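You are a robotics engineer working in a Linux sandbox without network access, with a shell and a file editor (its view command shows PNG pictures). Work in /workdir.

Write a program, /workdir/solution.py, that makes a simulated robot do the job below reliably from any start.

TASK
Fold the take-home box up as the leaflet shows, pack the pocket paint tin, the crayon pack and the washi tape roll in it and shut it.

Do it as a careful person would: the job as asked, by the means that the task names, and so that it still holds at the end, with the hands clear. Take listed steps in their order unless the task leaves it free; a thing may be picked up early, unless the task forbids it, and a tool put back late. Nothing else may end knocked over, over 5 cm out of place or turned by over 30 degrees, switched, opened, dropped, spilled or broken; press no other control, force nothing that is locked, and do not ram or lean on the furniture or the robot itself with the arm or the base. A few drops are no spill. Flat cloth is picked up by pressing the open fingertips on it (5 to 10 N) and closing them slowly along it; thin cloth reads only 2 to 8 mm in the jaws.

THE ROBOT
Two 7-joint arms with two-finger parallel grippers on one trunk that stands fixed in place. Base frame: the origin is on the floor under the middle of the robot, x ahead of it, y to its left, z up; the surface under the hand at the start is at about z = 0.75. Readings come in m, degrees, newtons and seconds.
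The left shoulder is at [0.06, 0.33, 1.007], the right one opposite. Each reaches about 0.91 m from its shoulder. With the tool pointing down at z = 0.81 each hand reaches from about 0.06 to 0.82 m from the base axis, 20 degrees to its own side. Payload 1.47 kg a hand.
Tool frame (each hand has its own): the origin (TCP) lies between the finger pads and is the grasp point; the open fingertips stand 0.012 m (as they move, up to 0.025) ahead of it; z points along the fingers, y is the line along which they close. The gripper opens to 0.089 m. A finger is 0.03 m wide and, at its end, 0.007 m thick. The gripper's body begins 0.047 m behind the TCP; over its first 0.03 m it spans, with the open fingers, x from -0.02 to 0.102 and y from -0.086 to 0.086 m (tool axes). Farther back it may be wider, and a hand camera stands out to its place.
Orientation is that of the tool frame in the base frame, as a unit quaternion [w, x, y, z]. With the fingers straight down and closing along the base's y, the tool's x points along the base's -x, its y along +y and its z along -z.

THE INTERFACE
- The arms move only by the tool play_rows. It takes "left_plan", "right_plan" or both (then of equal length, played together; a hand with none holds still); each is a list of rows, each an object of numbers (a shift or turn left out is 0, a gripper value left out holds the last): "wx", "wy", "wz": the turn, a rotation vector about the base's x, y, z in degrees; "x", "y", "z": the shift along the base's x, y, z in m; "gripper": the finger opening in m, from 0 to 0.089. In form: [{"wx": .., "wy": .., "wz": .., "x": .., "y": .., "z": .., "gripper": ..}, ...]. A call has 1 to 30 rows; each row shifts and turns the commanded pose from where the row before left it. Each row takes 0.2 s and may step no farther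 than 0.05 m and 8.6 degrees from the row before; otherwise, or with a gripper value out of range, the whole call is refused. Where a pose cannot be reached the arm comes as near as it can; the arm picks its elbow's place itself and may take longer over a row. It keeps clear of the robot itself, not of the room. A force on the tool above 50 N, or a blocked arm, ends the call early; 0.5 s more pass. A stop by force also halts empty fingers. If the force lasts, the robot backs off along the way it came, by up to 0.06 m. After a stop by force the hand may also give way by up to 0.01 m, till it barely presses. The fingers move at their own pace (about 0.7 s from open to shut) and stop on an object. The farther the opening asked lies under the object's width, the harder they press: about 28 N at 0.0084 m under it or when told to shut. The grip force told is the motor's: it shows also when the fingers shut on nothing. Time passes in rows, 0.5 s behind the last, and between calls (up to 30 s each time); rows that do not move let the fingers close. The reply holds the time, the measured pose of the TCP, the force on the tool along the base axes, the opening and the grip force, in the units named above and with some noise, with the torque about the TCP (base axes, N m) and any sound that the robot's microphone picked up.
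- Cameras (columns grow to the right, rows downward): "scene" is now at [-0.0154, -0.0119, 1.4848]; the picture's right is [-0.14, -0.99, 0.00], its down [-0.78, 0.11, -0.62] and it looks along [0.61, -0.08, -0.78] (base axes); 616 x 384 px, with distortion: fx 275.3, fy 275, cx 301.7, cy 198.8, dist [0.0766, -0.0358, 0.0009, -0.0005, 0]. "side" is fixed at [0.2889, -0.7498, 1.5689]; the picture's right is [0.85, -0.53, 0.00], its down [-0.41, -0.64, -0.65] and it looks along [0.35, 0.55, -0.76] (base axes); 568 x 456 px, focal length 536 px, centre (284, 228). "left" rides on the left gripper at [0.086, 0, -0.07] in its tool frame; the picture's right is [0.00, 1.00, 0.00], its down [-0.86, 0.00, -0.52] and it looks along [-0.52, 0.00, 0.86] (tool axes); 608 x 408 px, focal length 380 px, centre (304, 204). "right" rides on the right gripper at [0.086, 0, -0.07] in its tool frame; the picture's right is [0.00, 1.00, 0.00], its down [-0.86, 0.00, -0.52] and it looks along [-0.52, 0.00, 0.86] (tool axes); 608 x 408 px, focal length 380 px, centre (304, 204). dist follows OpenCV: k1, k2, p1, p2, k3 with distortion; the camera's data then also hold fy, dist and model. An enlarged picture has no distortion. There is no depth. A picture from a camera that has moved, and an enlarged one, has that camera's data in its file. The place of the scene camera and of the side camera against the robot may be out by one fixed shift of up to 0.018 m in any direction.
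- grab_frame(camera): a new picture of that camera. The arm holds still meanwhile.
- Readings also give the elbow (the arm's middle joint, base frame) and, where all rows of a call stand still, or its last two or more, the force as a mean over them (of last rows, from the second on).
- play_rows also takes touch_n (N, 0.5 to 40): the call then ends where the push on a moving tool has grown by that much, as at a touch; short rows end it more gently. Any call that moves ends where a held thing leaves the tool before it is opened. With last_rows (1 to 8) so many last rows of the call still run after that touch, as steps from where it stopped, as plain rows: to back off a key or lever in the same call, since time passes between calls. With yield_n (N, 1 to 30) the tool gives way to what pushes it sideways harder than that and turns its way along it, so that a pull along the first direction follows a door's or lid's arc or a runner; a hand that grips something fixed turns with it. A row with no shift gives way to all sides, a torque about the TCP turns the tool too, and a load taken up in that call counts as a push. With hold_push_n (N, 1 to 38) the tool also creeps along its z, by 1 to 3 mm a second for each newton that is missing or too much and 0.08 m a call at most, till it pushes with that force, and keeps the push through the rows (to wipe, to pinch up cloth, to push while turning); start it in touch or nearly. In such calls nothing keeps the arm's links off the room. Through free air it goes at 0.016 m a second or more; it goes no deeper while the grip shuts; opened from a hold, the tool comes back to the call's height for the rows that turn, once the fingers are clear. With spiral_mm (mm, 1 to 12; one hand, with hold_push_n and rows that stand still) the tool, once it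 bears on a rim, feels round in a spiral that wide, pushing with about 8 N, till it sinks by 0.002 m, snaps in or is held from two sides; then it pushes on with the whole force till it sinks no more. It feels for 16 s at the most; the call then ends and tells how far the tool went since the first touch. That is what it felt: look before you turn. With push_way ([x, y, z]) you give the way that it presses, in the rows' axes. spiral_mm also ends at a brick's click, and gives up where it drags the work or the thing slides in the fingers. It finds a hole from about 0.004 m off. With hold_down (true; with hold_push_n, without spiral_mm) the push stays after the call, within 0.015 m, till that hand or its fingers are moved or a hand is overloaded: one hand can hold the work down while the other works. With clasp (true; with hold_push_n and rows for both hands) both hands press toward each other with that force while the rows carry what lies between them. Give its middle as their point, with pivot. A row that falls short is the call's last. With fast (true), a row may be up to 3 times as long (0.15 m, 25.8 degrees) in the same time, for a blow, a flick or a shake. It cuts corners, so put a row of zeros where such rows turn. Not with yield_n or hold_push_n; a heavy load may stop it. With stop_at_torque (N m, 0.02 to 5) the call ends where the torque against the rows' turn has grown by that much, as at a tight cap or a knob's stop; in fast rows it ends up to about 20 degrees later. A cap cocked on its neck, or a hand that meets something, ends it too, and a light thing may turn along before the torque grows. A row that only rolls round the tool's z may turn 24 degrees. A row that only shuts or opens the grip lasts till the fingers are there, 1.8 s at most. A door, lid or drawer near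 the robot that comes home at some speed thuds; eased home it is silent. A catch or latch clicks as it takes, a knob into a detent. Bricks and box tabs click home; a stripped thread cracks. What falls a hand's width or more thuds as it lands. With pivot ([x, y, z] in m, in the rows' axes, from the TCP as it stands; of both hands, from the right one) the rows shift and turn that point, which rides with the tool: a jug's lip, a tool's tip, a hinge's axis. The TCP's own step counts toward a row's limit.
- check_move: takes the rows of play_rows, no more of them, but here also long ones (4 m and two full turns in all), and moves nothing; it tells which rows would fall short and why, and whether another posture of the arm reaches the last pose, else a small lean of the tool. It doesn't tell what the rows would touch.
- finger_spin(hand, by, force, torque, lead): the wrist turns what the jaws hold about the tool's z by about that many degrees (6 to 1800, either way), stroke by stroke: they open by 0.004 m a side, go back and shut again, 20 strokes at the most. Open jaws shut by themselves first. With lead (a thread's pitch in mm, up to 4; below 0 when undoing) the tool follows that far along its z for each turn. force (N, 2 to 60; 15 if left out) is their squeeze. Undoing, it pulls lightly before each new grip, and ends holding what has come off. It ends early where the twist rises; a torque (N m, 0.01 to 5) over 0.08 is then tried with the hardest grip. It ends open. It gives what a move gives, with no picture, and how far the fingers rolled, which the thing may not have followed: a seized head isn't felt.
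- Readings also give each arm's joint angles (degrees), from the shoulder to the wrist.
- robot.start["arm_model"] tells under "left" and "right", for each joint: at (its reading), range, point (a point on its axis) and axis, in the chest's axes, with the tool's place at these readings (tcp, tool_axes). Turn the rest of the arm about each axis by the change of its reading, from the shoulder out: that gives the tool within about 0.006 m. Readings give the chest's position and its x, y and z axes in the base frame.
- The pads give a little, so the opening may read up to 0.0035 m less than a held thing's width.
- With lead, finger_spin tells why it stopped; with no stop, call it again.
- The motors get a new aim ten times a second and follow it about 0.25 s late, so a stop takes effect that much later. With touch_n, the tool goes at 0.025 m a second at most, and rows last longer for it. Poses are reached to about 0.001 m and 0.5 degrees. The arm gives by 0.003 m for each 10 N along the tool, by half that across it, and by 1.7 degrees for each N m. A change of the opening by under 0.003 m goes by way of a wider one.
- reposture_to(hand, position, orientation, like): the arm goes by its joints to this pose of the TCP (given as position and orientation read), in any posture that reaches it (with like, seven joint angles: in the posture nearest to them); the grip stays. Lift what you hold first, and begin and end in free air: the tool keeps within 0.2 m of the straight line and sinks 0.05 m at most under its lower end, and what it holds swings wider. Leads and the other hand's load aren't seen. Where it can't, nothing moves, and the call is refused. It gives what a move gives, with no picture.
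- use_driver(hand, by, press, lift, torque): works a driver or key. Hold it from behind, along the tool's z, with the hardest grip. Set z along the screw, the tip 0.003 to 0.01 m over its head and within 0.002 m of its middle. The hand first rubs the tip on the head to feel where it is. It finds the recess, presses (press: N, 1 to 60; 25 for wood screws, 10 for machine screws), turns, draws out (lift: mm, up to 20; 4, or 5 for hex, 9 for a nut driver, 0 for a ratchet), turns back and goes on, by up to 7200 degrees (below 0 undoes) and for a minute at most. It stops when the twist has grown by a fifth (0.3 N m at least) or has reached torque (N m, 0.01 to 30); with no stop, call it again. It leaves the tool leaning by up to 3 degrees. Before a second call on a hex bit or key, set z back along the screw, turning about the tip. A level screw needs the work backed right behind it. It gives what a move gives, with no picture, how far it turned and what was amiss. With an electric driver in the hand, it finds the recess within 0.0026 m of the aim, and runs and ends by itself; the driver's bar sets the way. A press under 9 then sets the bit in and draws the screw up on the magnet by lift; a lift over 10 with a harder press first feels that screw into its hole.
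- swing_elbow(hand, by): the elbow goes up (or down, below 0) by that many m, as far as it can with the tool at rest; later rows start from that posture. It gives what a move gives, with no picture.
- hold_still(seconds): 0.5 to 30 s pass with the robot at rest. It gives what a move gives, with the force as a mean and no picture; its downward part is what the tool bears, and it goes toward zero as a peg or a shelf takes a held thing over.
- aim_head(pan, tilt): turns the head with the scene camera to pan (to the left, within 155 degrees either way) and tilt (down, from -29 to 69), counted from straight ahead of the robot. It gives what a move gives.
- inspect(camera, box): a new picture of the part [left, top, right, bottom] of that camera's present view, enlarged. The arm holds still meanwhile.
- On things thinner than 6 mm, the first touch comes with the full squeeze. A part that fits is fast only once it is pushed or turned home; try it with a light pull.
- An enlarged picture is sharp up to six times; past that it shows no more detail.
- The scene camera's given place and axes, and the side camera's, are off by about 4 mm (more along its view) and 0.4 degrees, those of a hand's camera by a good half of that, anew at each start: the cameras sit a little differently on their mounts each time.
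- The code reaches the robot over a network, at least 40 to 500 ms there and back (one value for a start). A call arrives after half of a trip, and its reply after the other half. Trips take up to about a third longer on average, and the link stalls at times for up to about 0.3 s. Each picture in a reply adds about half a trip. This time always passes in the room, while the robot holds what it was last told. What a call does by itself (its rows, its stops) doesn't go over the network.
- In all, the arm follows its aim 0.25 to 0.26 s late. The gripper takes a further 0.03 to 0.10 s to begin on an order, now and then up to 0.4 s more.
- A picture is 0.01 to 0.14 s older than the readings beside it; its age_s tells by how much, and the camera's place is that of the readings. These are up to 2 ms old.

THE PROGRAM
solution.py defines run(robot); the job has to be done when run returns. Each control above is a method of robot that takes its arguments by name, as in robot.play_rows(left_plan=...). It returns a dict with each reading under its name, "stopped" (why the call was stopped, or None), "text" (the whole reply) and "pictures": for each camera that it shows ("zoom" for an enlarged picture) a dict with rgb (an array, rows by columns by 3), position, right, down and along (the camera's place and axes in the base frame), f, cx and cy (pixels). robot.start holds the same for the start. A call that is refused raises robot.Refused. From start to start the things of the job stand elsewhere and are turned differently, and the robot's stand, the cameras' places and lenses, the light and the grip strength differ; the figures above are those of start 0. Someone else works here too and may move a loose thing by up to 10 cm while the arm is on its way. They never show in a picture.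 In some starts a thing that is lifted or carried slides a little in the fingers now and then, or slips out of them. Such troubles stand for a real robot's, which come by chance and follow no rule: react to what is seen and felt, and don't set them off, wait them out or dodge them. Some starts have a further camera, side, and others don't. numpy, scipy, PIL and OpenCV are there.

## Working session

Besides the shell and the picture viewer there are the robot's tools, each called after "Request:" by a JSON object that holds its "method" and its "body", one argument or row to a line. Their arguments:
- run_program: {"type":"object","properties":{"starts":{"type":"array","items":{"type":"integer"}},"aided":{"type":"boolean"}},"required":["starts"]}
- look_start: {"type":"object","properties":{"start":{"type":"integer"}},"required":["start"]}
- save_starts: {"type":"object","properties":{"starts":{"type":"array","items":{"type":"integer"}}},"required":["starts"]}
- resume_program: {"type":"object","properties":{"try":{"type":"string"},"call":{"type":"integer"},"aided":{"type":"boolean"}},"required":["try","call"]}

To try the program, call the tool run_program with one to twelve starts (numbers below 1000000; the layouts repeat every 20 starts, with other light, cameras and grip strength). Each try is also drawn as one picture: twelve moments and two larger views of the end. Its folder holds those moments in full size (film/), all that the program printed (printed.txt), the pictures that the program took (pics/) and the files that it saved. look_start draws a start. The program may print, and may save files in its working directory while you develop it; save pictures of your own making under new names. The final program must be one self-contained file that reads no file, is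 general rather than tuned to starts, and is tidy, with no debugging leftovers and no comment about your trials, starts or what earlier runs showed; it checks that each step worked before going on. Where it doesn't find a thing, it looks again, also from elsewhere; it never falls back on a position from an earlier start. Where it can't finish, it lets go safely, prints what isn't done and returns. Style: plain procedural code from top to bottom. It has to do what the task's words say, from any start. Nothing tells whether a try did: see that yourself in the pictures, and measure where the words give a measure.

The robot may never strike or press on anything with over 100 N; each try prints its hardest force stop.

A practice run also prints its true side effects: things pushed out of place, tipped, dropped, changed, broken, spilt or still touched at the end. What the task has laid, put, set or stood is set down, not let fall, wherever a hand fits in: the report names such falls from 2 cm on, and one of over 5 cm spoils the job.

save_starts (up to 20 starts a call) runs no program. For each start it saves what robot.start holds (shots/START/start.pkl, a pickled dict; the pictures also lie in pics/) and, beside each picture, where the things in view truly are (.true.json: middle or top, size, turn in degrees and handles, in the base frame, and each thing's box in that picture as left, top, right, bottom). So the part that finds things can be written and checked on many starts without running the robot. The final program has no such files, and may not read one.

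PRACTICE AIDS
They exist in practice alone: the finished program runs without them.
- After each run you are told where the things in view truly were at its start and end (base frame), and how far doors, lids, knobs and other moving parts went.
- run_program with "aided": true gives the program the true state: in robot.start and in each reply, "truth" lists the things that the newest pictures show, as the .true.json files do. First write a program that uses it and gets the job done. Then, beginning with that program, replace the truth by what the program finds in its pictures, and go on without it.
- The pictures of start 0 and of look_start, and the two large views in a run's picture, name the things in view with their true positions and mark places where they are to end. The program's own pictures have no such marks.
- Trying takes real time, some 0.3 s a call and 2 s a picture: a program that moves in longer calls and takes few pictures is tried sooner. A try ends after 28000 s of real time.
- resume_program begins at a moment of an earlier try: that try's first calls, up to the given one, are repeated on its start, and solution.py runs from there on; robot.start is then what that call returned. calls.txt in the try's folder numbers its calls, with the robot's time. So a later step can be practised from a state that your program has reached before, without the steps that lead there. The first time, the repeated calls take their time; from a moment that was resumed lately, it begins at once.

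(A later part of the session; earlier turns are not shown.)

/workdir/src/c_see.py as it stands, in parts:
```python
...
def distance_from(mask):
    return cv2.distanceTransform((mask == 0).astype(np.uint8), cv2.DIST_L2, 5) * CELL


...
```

```bash
cd /workdir; cat src/f_fold.py
```

```text
# ---------------------------------------------------------------- folding the tray

def edge_pose(yaw, way, crease, out, height):
    """Shut fingers, narrow side first, whose leading edge is this far out from a crease and this high."""
    way, upright = np.array([*way, 0.0]), rz(yaw) @ DOWN
    rotation = turn(np.cross(way, [0, 0, 1]), 2) @ upright
    return tips(np.array([*crease, height]) + way * out, rotation, 0, -15 * np.sign(upright[:, 0] @ way))


def prise(hand, yaw, way, crease, length, push, angles, curl=0.0):
    """Push hard on a flat panel's edge, from just outside it, and carry it up by friction.

    The edge follows its arc through the angles; a strip of several panels curls by some mm per degree."""
    outward, up = np.array([*way, 0]), np.array([0, 0, 1])

    def load(angle):
        bend = 200 / length * min(1, angle / 14)
        return outward * (push * cos(angle) + bend * sin(angle)) + up * (push * sin(angle) - bend * cos(angle))

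    move(hand, [edge_pose(yaw, way, crease, length + 9, 6)])
    give = compliance(hand)
    # Where the push bends the arm downward, the fingertips would jam on the table, so they come in just over it.
    height = np.clip(0.5 - 8 * (give @ outward)[2], -1, 0.8)
    move(hand, [edge_pose(yaw, way, crease, length + out, height) for out in (7, -4)], step=4)
    for _ in range(5):
        miss = load(0) + 3 * up - force(hand)
        if abs(miss @ outward) < 1.5 and abs(miss[2]) < 2:
            break
        move(hand, [shifted(hand, rz(model['yaw']) @ np.clip(-give @ miss, -4, 4))], step=2)
    if force(hand) @ outward < push / 2:
        raise RuntimeError('the edge was not felt')
    shifts = [(length - curl * angle) * (outward * cos(angle) + up * sin(angle)) - length * outward
              - give @ (load(angle) - load(0) - 3 * up * min(1, angle / 10)) for angle in angles]
    move(hand, [shifted(hand, rz(model['yaw']) @ shift) for shift in shifts], step=10)


def fold_side(number):
    """Fold a side up: prise it off the table, get a finger behind it and press it far over onto the base."""
    s = link['sides'][number]
    name = f'{SIDE[s]} side'

    def edge(x, height, y=-40):
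        return edge_pose(180, (s, 0), (0, y), x, height)

    ears = [f'{SIDE[s]} {end} ear' for end in END.values()]
    link['shapes'] = [{name: angle, **dict.fromkeys(ears, np.clip(1.8 * (66 - angle), -45, 0))}
                      for angle in range(0, 96, 5)]
    hold('left', 50, rx(-25) @ rz(180) @ DOWN, 28, (-s * 7, 0))
    if model[name] < 9:
        approach('right', [edge(146, 90, 35)])
        prise('right', 180, (s, 0), (s * 81.4, 35), 53.4, 15, range(3, 46, 3))
        move('right', [edge(147, 30, 35)], step=15)
        stow('right')
        look([{name: angle} for angle in range(0, 51, 4)])
        if model[name] < 9:
            raise RuntimeError(f'the {name} did not come up')
    brace('left', 18)
    approach('right', [edge(146, 90)])
    move('right', [edge(143, 25), edge(143, 3)], step=25)
    move('right', [edge(x, z) for x, z in ((129, 3), (124, 10), (119, 18), (110, 27), (97, 34), (81, 38), (52, 40))],
         step=7)
    # From here on the ears bear on the flat walls and lift the base, so the holding hand needs time to give way.
    move('right', [edge(36, 38), edge(18, 21)], step=1.8)
    for _ in range(3):
        if tips_now('right')[2] > 26 and force('right')[2] < 32:
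            depth = min(1.5 * (tips_now('right')[2] - 24.5), 6)
            move('right', [shifted('right', rz(model['yaw']) @ [-s * depth / 2, 0, -depth])], step=3)
    move('right', [edge(24, 45), edge(60, 58), edge(100, 70), edge(110, 110)], step=15)
    stow('right')
    look(link['shapes'])
    if model[name] < 74:
        raise RuntimeError(f'the {name} does not stand')


def slide_box():
    """Take the box by its standing side and slide it to the work pose."""
    stow_both()
    look()
    if (np.abs(link['work'] - box_pose()) < (12, 15, 3)).all():
        return
    s, rotation = link['sides'][0], rz(-90) @ DOWN
    approach('right', [tips((s * 85, -30, 100), rotation, 34), tips((s * 85, -30, 26), rotation, 34)])
    move('right', [tips((s * 83, -30, 26), rotation)])
    grip('right', 0)
    if opening('right') < 1.5:
        raise RuntimeError(f'the {SIDE[s]} side is not in the fingers')
    track = []
    for state in np.linspace(box_pose(), link['work'], 8)[1:]:
        model.update(zip(('x', 'y', 'yaw'), state))
        track.append(tips((s * 81.4, -30, 26), rotation))
    move('right', track, step=12, swing=4)
    grip('right', 30)
    stow('right')
    look()
    if (np.abs(link['work'] - box_pose()) > (15, 20, 5)).any():
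        raise RuntimeError('the box did not come along')


def fold_ear(hand, s, e, squeeze):
    """Sweep an ear into the box with one finger and pinch it toward its side to set the crease."""
    name, rotation = f'{SIDE[s]} {END[e]} ear', rz(90 * e) @ DOWN

    def finger(x, y, gap, z=22):
        return tips((s * (x + gap / 2), e * y, z), rotation, gap)

    link['shapes'] = [{name: angle} for angle in range(-40, 116, 5)]
    move(hand, [finger(80, 150, 10, 110), finger(140, 105, 10, 110), finger(140, 105, 10)])
    move(hand, [finger(112, 115, 20), finger(90, 122, 35), finger(60, 122, 50), finger(36, 110, 62), finger(34, 75, 64),
                finger(43, 53, 80 - squeeze)], step=12)
    move(hand, [finger(83 - squeeze / 2 - gap / 2, 53, gap) for gap in (48, 36, 26, squeeze, squeeze)])
    move(hand, [finger(14, 53, 82)], step=8)
    move(hand, [finger(14, 53, 82, 110), tips((0, e * 190, 130), rotation, 50)])
    look(link['shapes'])
    if model[name] < 65:
        raise RuntimeError(f'the {name} did not stay in')


def fold_ears(e):
    """Fold in the two ears at one end. The back ears must rest square, or they would jam the back wall."""
    hand, holder = ('right', 'left') if e < 0 else ('left', 'right')
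    stow(hand)
    hold(holder, 50 if e < 0 else -40, rx(25 * e) @ rz(180) @ DOWN, 14)
    approach(hand, [tips((0, e * 190, 130), rz(90 * e) @ DOWN, 50)])
    for s in SIDE:
        if model[f'{SIDE[s]} {END[e]} ear'] < 65:
            fold_ear(hand, s, e, 17 if e < 0 else 24)
    stow(hand)


def front_pose(y, z, lean, gap=0.0):
    """The left hand leaning over the front, with the inner face of its leading fingertip at (y, z)."""
    return tips((0, y + gap / 2 * cos(lean), z - gap / 2 * sin(lean)), rx(-lean) @ rz(180) @ DOWN, gap)


def front_arc(angle, lean, radius, gap=0.0):
    return front_pose(86.6 + radius * cos(angle), 1.5 + radius * sin(angle), lean, gap)


def front_span(y, z, outer_y, outer_z):
    """Open fingers, one at (y, z) over the inner wall and the other on the front wall's outside."""
    return front_pose(y, z, np.degrees(np.arctan2(z - outer_z, outer_y - y)), np.hypot(z - outer_z, outer_y - y))


def front_shape(front, top, inner):
    return {'front wall': front, 'wall top': top, 'inner wall': inner}


def front_bend():
    return model['wall top'] + model['inner wall']


def bend_front():
    """Crease the flat front at the wall's top while its foot is still stiff, and then at its foot."""
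    def edge(y, height):
        return edge_pose(90, (0, 1), (0, 0), y, height)

    approach('left', [edge(208, 90)])
    if front_bend() < 52:
        if model['front wall'] + front_bend() < 12:
            # The first time, the edge only comes clear of the table; the second time, the finger gets well behind it.
            for curl in (0.2, 0.3):
                prise('left', 90, (0, 1), (0, 86.6), 111.4, 12, range(2, 37, 2), curl)
                move('left', [edge(207, 45)], step=15)
        move('left', [edge(207, 25), edge(207, 3)], step=25)
        move('left', [edge(193, 3), edge(191, 13), edge(187, 23), edge(181, 31), edge(173, 37), edge(162, 41)], step=4)
        move('left', [edge(144, 42), edge(126, 39), edge(114, 32)], step=5)
        move('left', [edge(129, 42), edge(155, 42), edge(185, 42)], step=12)
        look([front_shape(a, b, b / 12) for a in range(0, 31, 6) for b in range(0, 80, 8)])
        if front_bend() < 52:
            raise RuntimeError('the top of the front wall is not creased')
    if model['front wall'] < 28:
        move('left', [edge(185, 30), edge(175, 6)])
        prise('left', 90, (0, 1), (0, 86.6), 55, 13, range(3, 40, 3))
        move('left', [edge(115, 31), edge(98, 36)], step=7)
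        move('left', [edge(125, 36), edge(160, 45)], step=12)
        look([front_shape(a, b, 5) for a in range(8, 56, 6) for b in range(46, 80, 8)])
        if model['front wall'] < 28:
            raise RuntimeError('the front wall did not come up')
    move('left', [edge(175, 70)])


def roll_front():
    """Stand the front wall up with one finger and roll the inner wall down over the ears with the other."""
    move('left', [front_pose(170, 75, 50, 46), front_pose(140, 66, 50, 46)], step=20)
    move('left', [front_arc(65, 50, 73, 46), front_arc(82, 52, 76, 46), front_span(72, 78, 100, 40)], step=8)
    for y, z, outer_z in ((48, 79, 40), (44, 66, 36), (43, 55, 32), (45, 44, 28), (49, 35, 24), (54, 27, 21),
                          (55, 21, 18)):
        move('left', [front_span(y, z, 88.5, outer_z)], step=3)
    if tips_now('left')[2] > 30:
        raise RuntimeError('the inner wall is caught on an ear')
    move('left', [front_span(55, 12, 88, 12), front_span(54, 6, 88, 6)], step=3)
    for gap in (28, 20, 12, 4):
        move('left', [front_pose(88 - gap, 6, 0, gap)], step=3)
    move('left', [front_pose(83, 6, 0)], step=3)
    if not 7 < opening('left') < 12:
        raise RuntimeError('the inner wall does not lie against the ears')
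    move('left', [front_pose(72, 6, 0, 22)], step=5)
    move('left', [front_pose(72, 80, 0, 22)])


def fold_front():
    """Raise the front wall, roll the inner wall over the ears and press until its tabs click into the base."""
    locked = {**front_shape(90, 90, 90), **{f'{SIDE[s]} {part}': 90 for s in SIDE for part in ('side', 'front ear')}}
    link['shapes'] = [locked, *(front_shape(0, b, 0) for b in (0, 10, 20, 30)),
                      *(front_shape(a, b, c) for a in (15, 25, 45) for b in (35, 50) for c in (5, 25, 45, 60))]
    stow('left')
    hold('right', -40, rx(25) @ rz(180) @ DOWN, 24, (0, -3))
    if model['front wall'] < 80:
        bend_front()
        roll_front()
    else:
        approach('left', [front_pose(83, 110, 0)])
    move('left', [front_pose(82, 80, 0), front_pose(82, 64, 0)])
    move('left', [front_pose(82, 50, 0)], touch_n=4)
    for newtons in (22, 30):
        press('left', newtons)
    height = tips_now('left')[2]
    stow('left')
    look(link['shapes'])
    if model['front wall'] < 84 or height > 56.8:
        raise RuntimeError('the tabs are not in their slots')
```

```bash
cd /workdir; cat src/g_lid.py src/z_run.py
```

```text
# ---------------------------------------------------------------- folding the lid and shutting it

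def lid_point(back, lid, along, off=0.0):
    """The (y, z) of a spot along the lid and off its inner face, for these angles of back wall and lid."""
    slope = back + lid
    return (-86.6 - 52.8 * cos(back) - along * cos(slope) + off * sin(slope),
            1.5 + 52.8 * sin(back) + along * sin(slope) + off * cos(slope))


def slanted(y, z, dip, gap=0.0):
    """The right hand pointing at the box from behind, dipping by an angle, its lower fingertip at (y, z)."""
    return tips((0, y + gap / 2 * sin(dip), z + gap / 2 * cos(dip)), rx(90 - dip) @ rz(180) @ DOWN, gap)


def lid_slope(along=130):
    """The angle at which the lid stands open, as seen from the foot of the back wall."""
    y, z = lid_point(model['back wall'], model['lid'], along)
    return np.degrees(np.arctan2(z - 1.5, -86.6 - y))


def open_lid_shapes():
    return [{'back wall': slope * 0.7, 'lid': slope * 0.3} for slope in range(0, 70, 3)]


def hold_for_lid():
    stow('right')
    hold('left', -20, rx(-20) @ rz(270) @ DOWN, 30, gap=58)


def raise_back():
    """Scoop the lid up, take it by the flap and swing it upright, which creases the foot of the back wall."""
    def at(slope, dip, gap, radius=236):
        return slanted(*lid_point(slope, 0, radius - 52.8, -2), dip, gap)

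    link['shapes'] = open_lid_shapes()
    hold_for_lid()
    if lid_slope(205) < 3:
        approach('right', [edge_pose(-90, (0, -1), (0, 0), 356, 90)])
        prise('right', -90, (0, -1), (0, -86.6), 260.4, 12, (*range(1, 7), *range(8, 36, 2)), curl=0.1)
        move('right', [edge_pose(-90, (0, -1), (0, 0), 359, 116), slanted(-420, 110, 45, 75)], step=15)
        look([{'lid': angle} for angle in range(0, 20, 2)])
        if lid_slope(205) < 3:
            raise RuntimeError('the lid did not come up')
    else:
        approach('right', [slanted(-420, 110, 45, 75)])
    move('right', [slanted(-410, 6, 45, 75)])
    move('right', [slanted(-325, 6, 45, 75), *(at(slope, 45, 75) for slope in (10, 20, 30, 40))], step=20)
    move('right', [at(40, 45, gap) for gap in (55, 35, 15, 4)])
    grip('right', 0)
    if opening('right') < 1.5:
        raise RuntimeError('the flap is not in the fingers')
    move('right', [at(40, 43, 0, 249)], step=4)
    move('right', [at(slope, slope + 1, 0, 251) for slope in (50, 60, 70, 80, 87, 92, 80, 65, 50, 38)], step=20)
    grip('right', 40)
    move('right', [shifted('right', -aim['right'][1][:, 2] * 70)])
    stow('right')
    look(link['shapes'])
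    if lid_slope() < 22:
        raise RuntimeError('the back wall fell flat again')


def wing_pose(s, slope, along, out, up, pitch, splay, gap, edge=0.0):
    """The right hand at a wing: its tips along the lid, out from the wing's crease and up from the lid's face.

    The jaws close at right angles to a wing that stands at pitch; the fingers point down the crease, splayed."""
    down_crease, face = np.array([0, cos(slope), -sin(slope)]), np.array([0, sin(slope), cos(slope)])
    across = cos(pitch) * np.array([s, 0, 0]) + sin(pitch) * face
    z = cos(splay) * down_crease - sin(splay) * across
    x = s * (sin(splay) * down_crease + cos(splay) * across)
    point = np.array([s * (77 + out), -86.6, 1.5]) - along * down_crease + up * face
    return tips(point, np.stack([x, np.cross(z, x), z], 1), gap, -s * edge)


def fold_wing(s):
    """Twist a wing up between the fingers, then pinch it nearly flat onto the lid so that it rests square."""
    name = f'{SIDE[s]} wing'
    link['shapes'] = [{name: angle} for angle in (92, 67, *range(0, 85, 10))]
    hold_for_lid()
    rest = lid_slope()

    def fork(angle, splay, gap, slope=rest, along=161, radius=22, up=0):
        return wing_pose(s, slope, along, radius * cos(angle), radius * sin(angle) + up, angle, splay, gap)

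    def jaws(out, up, pitch, splay, gap, slope=rest, along=160):
        return wing_pose(s, slope, along, out - gap / 2 * sin(pitch), up + gap / 2 * cos(pitch), pitch, splay, gap, 15)

    if model[name] < 55:
        start = model[name]
        approach('right', [fork(start, 12, 70, along=240, radius=32, up=90), fork(start, 12, 70, along=230, radius=32),
                           fork(start, 15, 70)])
        move('right', [fork(start, 15, 5)])
        grip('right', 5)
        move('right', [fork(angle, min(45, 15 + angle / 3), 5, min(50, rest + angle / 2.5))
                       for angle in (15, 30, 45, 60, 75, 90, 105, 118, 130) if angle > start], step=10, swing=5)
        move('right', [fork(110, 45, 5, 45), fork(90, 45, 5, 40), fork(72, 40, 5)], swing=6)
        move('right', [fork(72, 40, 30)])
        move('right', [fork(72, 40, 30, along=210, radius=80)])
        stow('right')
        look([{name: angle} for angle in (67, *range(0, 60, 10))])
        if model[name] < 55:
            raise RuntimeError(f'the {name} did not come up')
    lifted = rest + (15 if s > 0 else 6)
    approach('right', [jaws(35, 110, 20, 10, 38, along=200), jaws(35, 20, 20, 10, 38, along=200)])
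    move('right', [jaws(30, -30, -25, 10, 38, along=170), jaws(-3, -25, -25, 10, 38)])
    move('right', [jaws(-3, -2, -25, 12, 38), jaws(-3, -2, -25, 15, 38, lifted)], step=15)
    move('right', [jaws(-12, -2, -5, 22, 35, lifted), jaws(-36, -2, 0, 30, 35, lifted)], step=5, swing=4)
    move('right', [jaws(-36, -2, 0, 30, 12, lifted)], step=3)
    grip('right', 12)
    move('right', [jaws(-36, -2, 0, 30, gap, lifted) for gap in (30, 50, 70)])
    move('right', [jaws(-36, -2, 0, 30, 70, rest + 3), jaws(12, -6, 0, 20, 70, along=170),
                   jaws(15, -6, 0, 15, 70, along=260)], step=20)
    stow('right')
    look([{name: angle} for angle in (92, *range(50, 85, 5))])
    if model[name] < 83:
        raise RuntimeError(f'the {name} does not stand square')


def fold_flap():
    """Twist the flap in, but only so far that it stays springy: its push on the front wall keeps the lid shut."""
    link['shapes'] = [{'flap': angle} for angle in range(0, 81, 5)]
    hold_for_lid()
    rest, start = lid_slope(163), model['flap']
    lead = model['back wall'] + model['lid'] - rest

    def fork(slope, angle, gap=5, twist=5, radius=22):
        y, z = lid_point(slope, 0, 163.1)
        dip = slope + angle
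        return slanted(y - radius * cos(dip) - gap / 2 * sin(dip), z + radius * sin(dip) - gap / 2 * cos(dip),
                       dip + twist, gap)

    start += lead
    approach('right', [fork(rest, start, 70, 0, 90), fork(rest, start, 70, 0)])
    move('right', [fork(rest, start, 5, 0)])
    grip('right', 5)
    move('right', [fork(rest, start + 15), fork(32, 60), fork(27, 80), fork(22, 100), fork(20, 112)], step=12)
    move('right', [fork(25, 90, twist=0), fork(rest, 62, twist=0)])
    move('right', [fork(rest, 62, 30, 0), fork(rest, 62, 30, 0, 100), slanted(-330, 270, 80, 30)])
    stow('right')
    look(link['shapes'])
    if model['flap'] < 40:
        raise RuntimeError('the flap did not stay bent')


def shut_lid():
    """Push the lid over while the left hand stops the box, tuck the flap in behind the front wall, press it home."""
    def corner(slope):
        y, z = lid_point(slope, 0, 165)
        return slanted(y - 8, z - 30, 80)

    def clamp(ajar, gap=80, least_dip=40):
        """One finger on the lid, which is ajar by an angle, and the other behind the back wall."""
        y, z = lid_point(88, 92 - ajar, 70, -2)
        dip = max(least_dip, np.degrees(np.arcsin(np.clip((y + 89.5) / gap, -1, 1)))) if gap > 70 else least_dip
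        return slanted(y - gap * sin(dip), z - gap * cos(dip), dip, gap)

    def pusher(y, z, lean=0):
        return tips((0, y, z), rx(-lean) @ rz(270) @ DOWN, 80, -15)

    link['shapes'] = [{'back wall': back, 'lid': lid} for back in range(20, 91, 10) for lid in range(5, 96, 10)]
    stow_both()
    look()
    approach('left', [pusher(125, 120, 35), pusher(113, 43, 35), pusher(89, 43, 35)])
    first = min(lid_slope(163) - 5, 80)
    approach('right', [slanted(-330, 260, 80), slanted(-330, corner(first)[0][2] - TABLE - 30, 80), corner(first)])
    move('right', [corner(slope) for slope in np.linspace(first, 90, 7)], step=15)
    move('right', [slanted(*lid_point(84, 16, 125, -5), 65), clamp(70, 0, 50),
                   *(clamp(66, gap, 42) for gap in (20, 40, 60, 80))], step=12)
    move('right', [clamp(ajar) for ajar in (60, 52, 45, 38, 30, 22)], step=8)
    model.update({'back wall': 90, 'lid': 67})
    look()
    move('left', [pusher(110, 60, 25), pusher(118, 74)], step=15)
    move('left', [pusher(102, 72), pusher(92, 65), pusher(82, 60), pusher(72, 59)], step=4)
    move('right', [clamp(ajar) for ajar in (17, 12, 9)], step=3)
    move('left', [pusher(95, 62), pusher(95, 110), pusher(35, 110), pusher(35, 85)], step=20)
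    move('left', [pusher(35, 56)], step=4, touch_n=12)
    rise('left', 120)
    move('right', [shifted('right', -aim['right'][1][:, 2] * 100)], step=20)
    stow_both()
    look([{'back wall': 88, 'lid': angle, 'flap': 87} for angle in range(92, 30, -4)])
    if model['back wall'] + model['lid'] < 174:
        raise RuntimeError('the lid did not stay shut')


# ---------------------------------------------------------------- the job

STEPS = [
    ('find the blank', find_blank, ()),
    ('make room', make_room, ()),
    ('fold the first side', fold_side, (0,)),
    ('slide the box within reach', slide_box, ()),
    ('fold the second side', fold_side, (1,)),
    ('fold the back ears', fold_ears, (-1,)),
    ('fold the front ears', fold_ears, (1,)),
    ('fold and lock the front wall', fold_front, ()),
    ('raise the back wall', raise_back, ()),
    ('fold the near wing', fold_wing, (-1,)),
    ('fold the far wing', fold_wing, (1,)),
    ('fold the flap', fold_flap, ()),
    ('pack the items', pack, ()),
    ('shut the lid', shut_lid, ()),
]


def let_go():
    """Open whatever the fingers hold and take both hands clear, the one that holds the box down last."""
    for hand in sorted(aim, key=lambda hand: force(hand)[2]):
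        for _ in range(3):
            try:
                if opening(hand) > 1.5 and force(hand)[2] < 12:
                    grip(hand, min(opening(hand) + 30, 89))
                stow(hand)
                break
            except (RuntimeError, link['robot'].Refused) as trouble:
                print(f'Clearing the {hand} hand: {trouble}.')


def run(robot):
    link.update(robot=robot, now=robot.start, gains={}, packed=set())
    aim.update({hand: pose(hand) for hand in SHOULDER})
    model.update({name: 0.0 for name in PANELS}, x=500.0, y=-100.0, yaw=0.0)
    model.update({(camera, i): 0.0 for camera in ('scene', 'right') for i in range(6)})
    for number, (title, step, arguments) in enumerate(STEPS):
        link['shapes'] = []
        for attempt in range(5):
            try:
                if attempt and link['shapes']:
                    look(link['shapes'])
                step(*arguments)
                break
            except (RuntimeError, robot.Refused) as trouble:
                print(f'Could not {title}: {trouble}.')
                let_go()
        else:
            print('Not done: ' + ', '.join(title for title, _, _ in STEPS[number:]) + '.')
            return
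    print('The box is folded, packed and shut.')
```

```bash
cd /workdir; cat dev/build.py dev/harness.py dev/ts dev/sum dev/ik.py; ls runs | tail -20
```

```text
import sys,glob,base64,pickle
# usage: build.py final | dev [first=..] [last=..] [retries=..] [from=TRY]
src=''.join(open(f).read() for f in sorted(glob.glob('src/*.py')))
if sys.argv[1]=='dev':
    o=dict(a.split('=') for a in sys.argv[2:]); opt={k:int(v) for k,v in o.items() if k in('first','last','retries','patch','v')}
    if 'from' in o:
        sts=[]
        for tr in o['from'].split(','):
            fs=glob.glob(f"runs/{tr}/**/state{opt['first']}_*.pkl",recursive=True); fs.sort(key=lambda f:int(f[:-4].split('_')[-1])); f=fs[int(o.get('k',0))]
            st=pickle.load(open(f,'rb')); print('resume',tr,'call',st['n'])
            if 't' not in st:
                import re; st['t']=float(re.search(r'@%d t=(\d+)'%st['n'],open(f'runs/{tr}/printed.txt').read()).group(1))
            if 'gains' not in st['link']:
                G={}; exec(open('dev/off.py').read(),G); G['setgains'](f'runs/{tr}'); st['link']['gains']=G['link']['gains']
            if 'clearance' in st['link']: st['link']['clearance']=np.minimum(st['link']['clearance'],250).astype(np.uint8)
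            st['arm']=pickle.load(open('shots/%d/start.pkl'%(int(tr.split('start')[1])%20),'rb'))['arm_model']; sts.append(st)
        opt['state']=base64.b64encode(__import__('zlib').compress(pickle.dumps(sts))).decode()
    src+=open('dev/harness.py').read()+f'OPT={opt!r}\n'
    if 'extra' in o: src+=open(o['extra']).read()
open('solution.py','w').write(src); compile(src,'s','exec')


# ======== dev harness
import pickle,base64,traceback
np.set_printoptions(precision=1,suppress=True,linewidth=200)
DEV=dict(n=0,truth={},last=[])
_call,_look,_run=call,look,run
SH={'front wall':'A','wall top':'B','inner wall':'C','far side':'sF','near side':'sN','far front ear':'efF','near front ear':'efN','far back ear':'ebF','near back ear':'ebN','back wall':'bk','lid':'lid','far wing':'wF','near wing':'wN','flap':'fl'}
def tname(k): return 'take-home box '+k.replace('far ','left ').replace('near ','right ').replace('wing','lid wing').replace('flap','lid flap')
DEV['tp']={}
def extra(r,hs):
    out=''
    for h in hs:
        J=r[h+'_joint angles']
        out+=''.join(f' J{i+1}={J[i]:.0f}' for i in (0,2,4,6) if abs(J[i])>168)+(f' J6={J[5]:.0f}' if abs(J[5])<12 or abs(J[5])>115 else '')
    for h in aim:
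        J=np.array(r[h+'_joint angles'])
        if h not in hs and h in DEV and np.abs(J-DEV[h]).max()>1.5: out+=f' idle {h} {DEV[h].round()}->{J.round()}'
        DEV[h]=J
    T={t['name']:t for t in r.get('truth') or []}
    for k,v in SH.items():
        t=T.get(tname(k))
        if t and abs(t['now']-DEV['tp'].get(k,0))>1.5: out+=f" {v}={t['now']:.0f}"; DEV['tp'][k]=t['now']
    return out
def call(control,**a):
    DEV['n']+=1
    r=_call(control,**a)
    if 'left_position' in r:
        fr=[f for f in traceback.extract_stack()[:-1] if f.name not in('f','run','<module>','call','move')][-2:]
        hs=[h for h in aim if h+'_plan' in a or a.get('hand')==h]
        if control not in('grab_frame','inspect'):
            o=[h for h in aim if h not in hs and np.linalg.norm(force(h))>3]
            DEV.setdefault('tr',open('trace.txt','w')) if 'tr' not in DEV else 0
            DEV['tr'].write(f"{DEV['n']} t{r['t']:.0f} {fr[0].name[:10]}.{fr[1].name[:10]}:{fr[1].lineno} "+' '.join(f"{h[0].upper()}{tips_now(h)} F{force(h).round()} g{opening(h):.1f}/{r[h+'_gripper_force']:.0f}" for h in hs+o)+(' STOP '+r['stopped'][:60] if r.get('stopped') else '')+' '.join(re.findall('heard.*',r['text']))+extra(r,hs)+'\n'); DEV['tr'].flush()
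    if r.get('truth'): DEV['last']={t['name']:t for t in r['truth']}
    if r.get('stopped') and 'as much as was asked' not in r['stopped'] and 'held thing' not in r['stopped']: open('stops.txt','a').write(f"{DEV['n']} {a}\n{r['text']}\n")
    for l in r['text'].split('\n'):
        if 'out of reach' in l or 'leant' in l or 'thud' in l: print('  >>',DEV['n'],l[:160]); open('stops.txt','a').write(f"{DEV['n']} {a}\n{r['text']}\n")
    return r
DEV['prev']={}
_fit_box=fit_box
def fit_box(shot,guesses):
    T=DEV['last']
    pickle.dump(dict(shot={k:v for k,v in shot.items() if k in('rgb','position','right','down','along','f','fy','cx','cy','dist','camera')},model=dict(model),guesses=list(guesses),table=np.packbits(link['table']),step=DEV.get('step'),truth={k:T[tname(k)]['now'] for k in SH if T and tname(k) in T}),open(f"look{DEV['n']:04d}.pkl",'wb'))
    return _fit_box(shot,guesses)
def look(*a,**k):
    try: _look(*a,**k)
    finally:
        T=DEV['last']; out=f"  L{DEV['n']} ({model['x']:.0f},{model['y']:.0f},{model['yaw']:.1f})"
        if T and 'take-home box' in T:
            fr=panel_frames(model); A=[];B=[]
            for k in ['base',*SH]:
                t=T.get(tname(k) if k!='base' else 'take-home box')
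                if t and (k=='base' or k in('far side','near side','back wall','front wall','lid')):
                    st={**model,**{q:T[tname(q)]['now'] for q in SH if tname(q) in T}}; R,s_=panel_frames(st)[k]
                    o=np.array(PANELS[k][3]); A.append(to_box(R@[*(o.max(0)+o.min(0))/2,0]+s_)[:2]); B.append(to_box(np.array(t['centre'])*1000)[:2])
            A=np.array(A);B=np.array(B); a=A-A.mean(0); b=B-B.mean(0)
            y=np.degrees(np.arctan2((a[:,0]*b[:,1]-a[:,1]*b[:,0]).sum(),(a*b).sum()+1e-9)); e=B.mean(0)-rz(y)[:2,:2]@A.mean(0)
            out+=f" e({-e[0]:.1f},{-e[1]:.1f},{-y:.1f})"
        for k,v in SH.items():
            t=T.get(tname(k)) if T else None; cur=(model[k],t['now'] if t else None); old=DEV['prev'].get(k,(0,0))
            if abs(cur[0]-old[0])>2 or (t and abs(cur[1]-(old[1] or 0))>2):
                out+=f" {v}={cur[0]:.0f}"+(f"/{cur[1]:.0f}" if t else ''); DEV['prev'][k]=cur
            if t and abs(cur[0]-cur[1])>7:
                out+=f" !{v}={cur[0]:.0f}/{cur[1]:.0f}"
                if OPT.get('patch'): model[k]=cur[1]
        open('looks.txt','a').write(out+'\n')
        if OPT.get('v'): print(out)
def wrap(i,title,step):
    def f(*a):
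        keep={k:v for k,v in link.items() if k in('work','sides','gains','clearance')}
        pickle.dump(dict(model=dict(model),link=keep,n=DEV['n'],t=link['now']['t']),open(f'state{i}_{DEV["n"]}.pkl','wb'))
        out=f"#{i} {title} @{DEV['n']} t={link['now']['t']:.0f}"; open('looks.txt','a').write(out+'\n')
        if OPT.get('v'): print(out)
        DEV['tries']=DEV.get('tries',0)+1 if DEV.get('step')==i else 0; DEV['step']=i
        if DEV['tries']>OPT.get('retries',4): raise SystemExit
        step(*a)
        if i==1: print('  work',link['work'])
    return f
def run(robot):
    global STEPS
    STEPS=[(t,wrap(i,t,s),a) for i,(t,s,a) in enumerate(STEPS)][OPT.get('first',0):OPT.get('last',99)+1]
    if 'state' in OPT:
        st=min(pickle.loads(__import__('zlib').decompress(base64.b64decode(OPT['state']))),key=lambda s:abs(s['t']-robot.start.get('t',s['t']))); DEV['n']=st['n']; OPT['arm']=st['arm']
        def restore():
            if 'left_position' not in link['now']: call('hold_still',seconds=0.5)
            model.update(st['model']); link.update(st['link']); link['scene']=photo('scene'); link['table']=find_table(link['scene']); link['clearance']=link.get('clearance',np.full(GRID.shape[:2],500.)).astype(np.float32)
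        STEPS.insert(0,('restore',restore,()))
        if 'left_position' not in robot.start:
            r=robot.hold_still(seconds=0.5); DEV['n']+=1; robot.start={**robot.start,**r}
        if 'arm_model' not in robot.start: robot.start['arm_model']=OPT['arm']
    try: _run(robot)
    except SystemExit: print('dev stop')
#!/bin/bash
# trace without the holder's readings
/workdir/dev/tr $1 $2 $3 | sed -E 's/(g[0-9.]+\/[0-9-]+) [RL]\[[^]]*\] F\[[^]]*\] g[0-9./-]*/\1/; s/ row [0-9]+ \((left|right) hand\): the held thing left the tool;/ LOST/; s/ row [0-9]+ \((left|right) hand\): the force on the tool changed/ TOUCH/; s/^([0-9]+) [a-z_]+\./\1 /'
#!/bin/bash
# compact view of a run: step call numbers and final angles
for d in /workdir/runs/$1*; do echo "$(basename $d): $(grep '^#' $d/looks.txt | sed -E 's/^#([0-9]+) .* @([0-9]+) t=.*/\1@\2/' | tr '\n' ' ')"; grep -o 'L[0-9]* .*!.*' $d/looks.txt | sed -E 's/ \([^)]*\) e\([^)]*\)//; s/ [a-zA-Z]+=[-0-9/]+//g' | grep -v '^L[0-9]*\( ![BC]=[-0-9/]*\)*$' | tr '\n' ';'; echo; done
import pickle, numpy as np
from scipy.spatial.transform import Rotation as Rot
from scipy.optimize import least_squares
def model(start,h):
    return pickle.load(open(f'/workdir/shots/{start}/start.pkl','rb'))['arm_model'][h]
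def fk(m,q,chest=np.array([0,0,1.0069])):
    Pn=np.array(m['point'],float); A=np.array(m['axis'],float); t=np.array(m['tcp'],float); T=np.array(m['tool_axes'],float).T
    for j in range(7):
        R=Rot.from_rotvec(A[j]*np.radians(q[j]-m['at'][j])).as_matrix()
        t=Pn[j]+R@(t-Pn[j]); T=R@T; Pn[j+1:]=Pn[j]+(Pn[j+1:]-Pn[j])@R.T; A[j+1:]=A[j+1:]@R.T
    return t+chest,T,Pn+chest,A
if __name__=='__main__':
    for s in (17,0,3):
        d=pickle.load(open(f'/workdir/shots/{s}/start.pkl','rb'))
        print(s,d['chest position'],d['left_position'],d['left_joint angles'],d['right_joint angles'])
    print(d.keys())
    for h in('left','right'):
        m=model(17,h)
        for k,v in m.items(): print(h,k,np.round(v,3).tolist() if not isinstance(v,str) else v)
086_start23
086_start28
086_start51
087_start22
088_start30
089_start30
090_start30
091_start30
092_start302
092_start303
092_start304
092_start307
092_start308
092_start311
092_start312
092_start314
092_start316
092_start317
092_start318
092_start319
```

```bash
cd /workdir; sed -i 's/    return cv2.distanceTransform((mask == 0).astype(np.uint8), cv2.DIST_L2, 5) \* CELL/    return np.minimum(cv2.distanceTransform((mask == 0).astype(np.uint8), cv2.DIST_L2, 5), 1000) * CELL/' src/c_see.py; grep -n "distanceTransform" src/c_see.py; python dev/build.py dev retries=1; ls runs/092_start312; head -c 1500 runs/092_start312/calls.txt; tail -n 60 runs/092_start312/calls.txt | cut -c1-250
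```

```text
227:    return np.minimum(cv2.distanceTransform((mask == 0).astype(np.uint8), cv2.DIST_L2, 5), 1000) * CELL
calls.txt
film
film.png
pics
printed.txt
solution.py
1 1.1 s play_rows
2 6.2 s play_rows
3 7.8 s play_rows
4 9.0 s reposture_to
5 10.2 s play_rows
6 15.7 s play_rows
7 17.3 s play_rows
8 18.5 s reposture_to
9 19.9 s aim_head
10 20.2 s grab_frame
11 24.0 s play_rows
12 25.2 s play_rows
13 25.6 s grab_frame
14 29.1 s play_rows
15 30.3 s play_rows
16 30.7 s grab_frame
17 34.2 s play_rows
18 35.4 s play_rows
19 35.6 s grab_frame
20 37.1 s play_rows
21 42.1 s play_rows
22 43.7 s play_rows
23 45.3 s reposture_to
24 45.6 s inspect
25 46.5 s grab_frame
26 47.1 s inspect
27 47.6 s inspect
28 48.3 s grab_frame
29 48.9 s inspect
30 53.6 s play_rows
31 55.1 s play_rows
32 56.9 s play_rows
33 58.7 s play_rows
34 60.5 s play_rows
35 62.3 s play_rows
36 64.2 s play_rows
37 64.5 s inspect
38 68.6 s play_rows
39 70.0 s play_rows
40 71.9 s play_rows
41 73.4 s play_rows
42 74.4 s play_rows
43 75.4 s play_rows
44 79.2 s play_rows
45 80.7 s play_rows
46 82.1 s play_rows
47 83.3 s play_rows
48 87.1 s play_rows
49 88.9 s play_rows
50 89.9 s reposture_to
51 90.3 s inspect
52 92.6 s play_rows
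53 94.4 s play_rows
54 96.2 s play_rows
55 99.0 s play_rows
56 100.7 s play_rows
57 105.5 s play_rows
58 110.8 s play_rows
59 113.9 s play_rows
60 114.9 s play_rows
61 116.0 s play_rows
62 118.7 s play_rows
63 119.8 s play_rows
64 121.0 s reposture_to
65 121.3 s inspect
66 123.3 s play_rows
67 124.5 s play_rows
68 128.1 s play_rows
69 129.2 s play_rows
70 130.2 s reposture_to
71 130.6 s inspect
72 135.1 s play_rows
73 136.6 s play_rows
74 137.6 s play_rows
75 139.365 718.6 s play_rows
366 720.3 s play_rows
367 721.3 s play_rows
368 722.3 s play_rows
369 723.5 s play_rows
370 727.4 s play_rows
371 728.4 s play_rows
372 730.0 s play_rows
373 738.0 s reposture_to
374 738.3 s inspect
375 739.1 s inspect
376 743.4 s play_rows
377 744.6 s play_rows
378 745.0 s grab_frame
379 749.1 s play_rows
380 750.3 s play_rows
381 751.3 s play_rows
382 752.5 s play_rows
383 756.4 s play_rows
384 757.4 s play_rows
385 759.0 s play_rows
386 764.7 s reposture_to
387 765.0 s inspect
388 765.7 s inspect
389 770.8 s play_rows
390 772.8 s play_rows
391 773.1 s grab_frame
392 778.0 s play_rows
393 779.9 s play_rows
394 781.0 s play_rows
395 782.1 s play_rows
396 786.1 s play_rows
397 787.7 s play_rows
398 793.4 s reposture_to
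399 793.7 s inspect
400 794.4 s inspect
401 798.7 s play_rows
402 799.9 s play_rows
403 800.2 s grab_frame
404 805.0 s play_rows
405 807.0 s play_rows
406 808.8 s play_rows
407 810.2 s play_rows
408 814.1 s play_rows
409 815.9 s play_rows
410 817.6 s play_rows
411 824.1 s reposture_to
412 824.4 s inspect
413 825.1 s inspect
414 829.4 s play_rows
415 830.7 s play_rows
416 831.0 s grab_frame
417 835.7 s play_rows
418 837.7 s play_rows
419 838.8 s play_rows
420 840.0 s play_rows
421 843.9 s play_rows
422 844.9 s play_rows
423 846.5 s play_rows
424 852.3 s reposture_to
```

Request:
{"method": "run_program", "body": {
  "starts": [312,318,307]
}}

```text
start 312: the program ran to its end; ended at 790 s after 400 calls; force stops 0; side effects: none; picture: runs/093_start312/film.png
truly, at the start (base frame, m): take-home box middle [0.452, -0.082, 0.751], turned -166.0 degrees; pocket paint tin middle [0.488, 0.203, 0.759], turned 154.0 degrees; take-home box inside top [0.453, -0.084, 0.753], turned -166.0 degrees; crayon pack middle [0.686, 0.113, 0.759], turned -118.0 degrees; washi tape roll middle [0.363, 0.16, 0.759], turned -82.0 degrees; take-home box back wall middle [0.481, -0.192, 0.751], turned to -0.0 degrees (shut 90.0, open 0.0); take-home box right side middle [0.348, -0.109, 0.751], turned to -0.0 degrees (shut 90.0, open 0.0); take-home box left side middle [0.557, -0.055, 0.751], turned to -0.0 degrees (shut 90.0, open 0.0); take-home box right back ear middle [0.376, -0.218, 0.751], turned to 0.0 degrees (shut 90.0, open 0.0); take-home box inner wall middle [0.409, 0.085, 0.751], turned to -0.0 degrees (shut 90.0, open 0.0); take-home box front wall middle [0.424, 0.028, 0.751], turned to -0.0 degrees (shut 90.0, open 0.0); take-home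 box left back ear middle [0.585, -0.164, 0.751], turned to 0.0 degrees (shut 90.0, open 0.0); take-home box wall top middle [0.417, 0.057, 0.751], turned to -0.0 degrees (shut 90.0, open 0.0); take-home box right front ear middle [0.32, 0.0, 0.751], turned to -0.0 degrees (shut 90.0, open 0.0); take-home box left front ear middle [0.529, 0.054, 0.751], turned to -0.0 degrees (shut 90.0, open 0.0); take-home box lid middle [0.508, -0.296, 0.751], turned to 0.0 degrees (shut 90.0, open 0.0)
truly, at the end (base frame, m): take-home box middle [0.441, -0.121, 0.751], turned -176.0 degrees; pocket paint tin middle [0.414, -0.153, 0.762], turned 94.0 degrees; take-home box inside top [0.441, -0.122, 0.753], turned -176.0 degrees; crayon pack middle [0.686, 0.113, 0.759], turned -118.0 degrees; washi tape roll middle [0.363, 0.16, 0.759], turned -82.0 degrees; take-home box lid flap middle [0.462, -0.389, 0.888], turned to 53.3 degrees (shut 90.0, open 0.0); take-home box right lid wing middle [0.38, -0.319, 0.837], turned to 91.8 degrees (shut 90.0, open 0.0); take-home box lid middle [0.457, -0.322, 0.819], turned to 13.7 degrees (shut 90.0, open 0.0); take-home box left lid wing middle [0.532, -0.307, 0.837], turned to 91.3 degrees (shut 90.0, open 0.0); take-home box right back ear middle [0.395, -0.21, 0.778], turned to 85.8 degrees (shut 90.0, open 0.0); take-home box back wall middle [0.45, -0.232, 0.761], turned to 21.9 degrees (shut 90.0, open 0.0); take-home box left back ear middle [0.5, -0.199, 0.778], turned to 90.8 degrees (shut 90.0, open 0.0)
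truly, parts that move: take-home box back wall turns from 90 (shut) to 0 (open) degrees: -0 at the start, -0.1 to 41.8 on the way, 21.9 at the end; take-home box right side turns from 90 (shut) to 0 (open) degrees: -0 at the start, -0 to 155.9 on the way, 89.3 at the end; take-home box left side turns from 90 (shut) to 0 (open) degrees: -0 at the start, -0 to 157 on the way, 89.3 at the end; take-home box right back ear turns from 90 (shut) to 0 (open) degrees: 0 at the start, -61.1 to 164 on the way, 85.8 at the end; take-home box inner wall turns from 90 (shut) to 0 (open) degrees: -0 at the start, -0.3 to 104.1 on the way, 88.4 at the end; take-home box front wall turns from 90 (shut) to 0 (open) degrees: -0 at the start, -0 to 90.6 on the way, 89.5 at the end; take-home box left back ear turns from 90 (shut) to 0 (open) degrees: 0 at the start, -62.9 to 163.2 on the way, 90.8 at the end; take-home box wall top turns from 90 (shut) to 0 (open) degrees: -0 at the start, -0 to 122.6 on the way, 90.8 at the end
  work [ 440. -120.    4.]
Could not fold and lock the front wall: the inner wall does not lie against the ears.
  >> 380 left hand out of reach, approached as far as the arm can: row 14 (row 14: joint 7 at its end (1 is at the shoulder); short by 0.001 m and 8.0 degrees)
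Could not pack the items: the left hand cannot reach there.
  >> 384 left hand out of reach, approached as far as the arm can: row 15 (row 15: the arm would meet the robot's body; short by 0.005 m and 2.0 degrees)
  >> 385 left hand out of reach, approached as far as the arm can: row 1 (row 1: the arm would meet the robot's body; short by 0.008 m and 5.0 degrees)
  >> 393 left hand out of reach, approached as far as the arm can: row 15 (row 15: joint 7 at its end (1 is at the shoulder); short by 0.001 m and 8.0 degrees)
Could not pack the items: the left hand cannot reach there.
  >> 397 left hand out of reach, approached as far as the arm can: row 15 (row 15: the arm would meet the robot's body; short by 0.006 m and 3.0 degrees)
  >> 398 left hand out of reach, approached as far as the arm can: row 1 (row 1: the arm would meet the robot's body; short by 0.01 m and 5.0 degrees)
dev stop

start 318: the program ran to its end; ended at 1018 s after 473 calls; force stops 1, the hardest at 50 N; side effects: none; picture: runs/093_start318/film.png
truly, at the start (base frame, m): take-home box middle [0.437, -0.002, 0.751], turned -179.0 degrees; pocket paint tin middle [0.483, 0.27, 0.759], turned -160.0 degrees; take-home box inside top [0.437, -0.004, 0.753], turned -179.0 degrees; crayon pack middle [0.258, 0.113, 0.759], turned -72.0 degrees; washi tape roll middle [0.317, 0.206, 0.759], turned -91.0 degrees; take-home box inner wall middle [0.435, 0.17, 0.751], turned to -0.0 degrees (shut 90.0, open 0.0); take-home box right back ear middle [0.33, -0.116, 0.751], turned to 0.0 degrees (shut 90.0, open 0.0); take-home box back wall middle [0.438, -0.115, 0.751], turned to -0.0 degrees (shut 90.0, open 0.0); take-home box wall top middle [0.435, 0.141, 0.751],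 turned to -0.0 degrees (shut 90.0, open 0.0); take-home box right side middle [0.329, -0.003, 0.751], turned to -0.0 degrees (shut 90.0, open 0.0); take-home box right lid wing middle [0.342, -0.228, 0.751], turned to 0.0 degrees (shut 90.0, open 0.0); take-home box lid middle [0.439, -0.223, 0.751], turned to 0.0 degrees (shut 90.0, open 0.0); take-home box front wall middle [0.436, 0.111, 0.751], turned to -0.0 degrees (shut 90.0, open 0.0); take-home box left back ear middle [0.546, -0.113, 0.751], turned to 0.0 degrees (shut 90.0, open 0.0); take-home box left front ear middle [0.544, 0.112, 0.751], turned to -0.0 degrees (shut 90.0, open 0.0); take-home box right front ear middle [0.328, 0.109, 0.751], turned to -0.0 degrees (shut 90.0, open 0.0)
truly, at the end (base frame, m): take-home box middle [0.364, -0.038, 0.751], turned -170.0 degrees; pocket paint tin middle [0.335, -0.075, 0.762], turned -79.0 degrees; take-home box inside top [0.365, -0.039, 0.753], turned -170.0 degrees; crayon pack middle [0.399, -0.057, 0.762], turned -80.0 degrees; washi tape roll middle [0.332, -0.003, 0.762], turned -125.0 degrees; folded painting t-shirt middle [0.589, 0.675, 0.781], turned -89.0 degrees
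truly, parts that move: take-home box inner wall turns from 90 (shut) to 0 (open) degrees: -0 at the start, -0.4 to 109.5 on the way, 89.1 at the end; take-home box right back ear turns from 90 (shut) to 0 (open) degrees: 0 at the start, -67.2 to 167.9 on the way, 89.5 at the end; take-home box back wall turns from 90 (shut) to 0 (open) degrees: -0 at the start, -0 to 90.5 on the way, 87.6 at the end; take-home box wall top turns from 90 (shut) to 0 (open) degrees: -0 at the start, -0 to 120.1 on the way, 90.1 at the end; take-home box right side turns from 90 (shut) to 0 (open) degrees: -0 at the start, -0 to 157.9 on the way, 89.8 at the end; take-home box right lid wing turns from 90 (shut) to 0 (open) degrees: 0 at the start, 0 to 168.3 on the way, 93.8 at the end; take-home box lid turns from 90 (shut) to 0 (open) degrees: 0 at the start, -0.3 to 92.1 on the way, 92.1 at the end; take-home box front wall turns from 90 (shut) to 0 (open) degrees: -0 at the start, -0 to 90.6 on the way, 89.5 at the end
  work [360. -40.  10.]
Could not fold the back ears: the right hand was stopped in row 3 (left hand): the force on the tool passed its limit at 50 N (the readings are from after the stop); the commanded pose is now the measured one.
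The box is folded, packed and shut.

start 307: the program ran to its end; ended at 947 s after 497 calls; force stops 1, the hardest at 53 N; side effects: none; picture: runs/093_start307/film.png
truly, at the start (base frame, m): take-home box middle [0.469, -0.135, 0.751], turned 164.0 degrees; pocket paint tin middle [0.474, 0.206, 0.759], turned 72.0 degrees; take-home box inside top [0.469, -0.136, 0.753], turned 164.0 degrees; crayon pack middle [0.673, 0.221, 0.759], turned 165.0 degrees; washi tape roll middle [0.373, 0.113, 0.759], turned 45.0 degrees; take-home box right side middle [0.365, -0.104, 0.751], turned to -0.0 degrees (shut 90.0, open 0.0); take-home box back wall middle [0.438, -0.243, 0.751], turned to -0.0 degrees (shut 90.0, open 0.0); take-home box front wall middle [0.501, -0.026, 0.751], turned to -0.0 degrees (shut 90.0, open 0.0); take-home box right back ear middle [0.334, -0.213, 0.751], turned to 0.0 degrees (shut 90.0, open 0.0); take-home box left side middle [0.573, -0.165, 0.751], turned to -0.0 degrees (shut 90.0, open 0.0); take-home box right front ear middle [0.397, 0.004, 0.751], turned to -0.0 degrees (shut 90.0, open 0.0); take-home box wall top middle [0.509, 0.003, 0.751], turned to -0.0 degrees (shut 90.0, open 0.0); take-home box left back ear middle [0.542, -0.273, 0.751], turned to 0.0 degrees (shut 90.0, open 0.0); take-home box inner wall middle [0.517, 0.031, 0.751], turned to -0.0 degrees (shut 90.0, open 0.0); take-home box left front ear middle [0.604, -0.057, 0.751], turned to -0.0 degrees (shut 90.0, open 0.0); take-home box lid middle [0.408, -0.347, 0.751], turned to 0.0 degrees (shut 90.0, open 0.0)
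truly, at the end (base frame, m): take-home box middle [0.447, -0.11, 0.751], turned -180.0 degrees; pocket paint tin middle [0.413, -0.14, 0.762], turned 90.0 degrees; take-home box inside top [0.447, -0.112, 0.753], turned -180.0 degrees; crayon pack middle [0.478, -0.133, 0.762], turned 90.0 degrees; washi tape roll middle [0.425, -0.069, 0.762], turned 0.0 degrees; take-home box right back ear middle [0.395, -0.194, 0.778], turned to 89.5 degrees (shut 90.0, open 0.0); take-home box back wall middle [0.448, -0.198, 0.778], turned to 87.6 degrees (shut 90.0, open 0.0); take-home box left back ear middle [0.5, -0.193, 0.778], turned to 89.5 degrees (shut 90.0, open 0.0)
truly, parts that move: take-home box right side turns from 90 (shut) to 0 (open) degrees: -0 at the start, -0 to 154.3 on the way, 89.6 at the end; take-home box back wall turns from 90 (shut) to 0 (open) degrees: -0 at the start, -0.1 to 90.5 on the way, 87.6 at the end; take-home box front wall turns from 90 (shut) to 0 (open) degrees: -0 at the start, -0.1 to 90.6 on the way, 89.5 at the end; take-home box right back ear turns from 90 (shut) to 0 (open) degrees: 0 at the start, -54.6 to 164.6 on the way, 89.5 at the end; take-home box left side turns from 90 (shut) to 0 (open) degrees: -0 at the start, -0 to 157.5 on the way, 89.7 at the end; take-home box right front ear turns from 90 (shut) to 0 (open) degrees: -0 at the start, -54.7 to 157.3 on the way, 89.6 at the end; take-home box wall top turns from 90 (shut) to 0 (open) degrees: -0 at the start, -0 to 122.6 on the way, 93.8 at the end; take-home box left back ear turns from 90 (shut) to 0 (open) degrees: 0 at the start, -63.9 to 164.4 on the way, 89.5 at the end
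  work [ 450. -110.    0.]
Could not fold and lock the front wall: the inner wall is caught on an ear.
Clearing the left hand: the left hand was stopped in row 3 (right hand): the force on the tool passed its limit at 53 N (the readings are from after the stop); the commanded pose is now the measured one.
Could not fold the near wing: the near wing does not stand square.
The box is folded, packed and shut.
```

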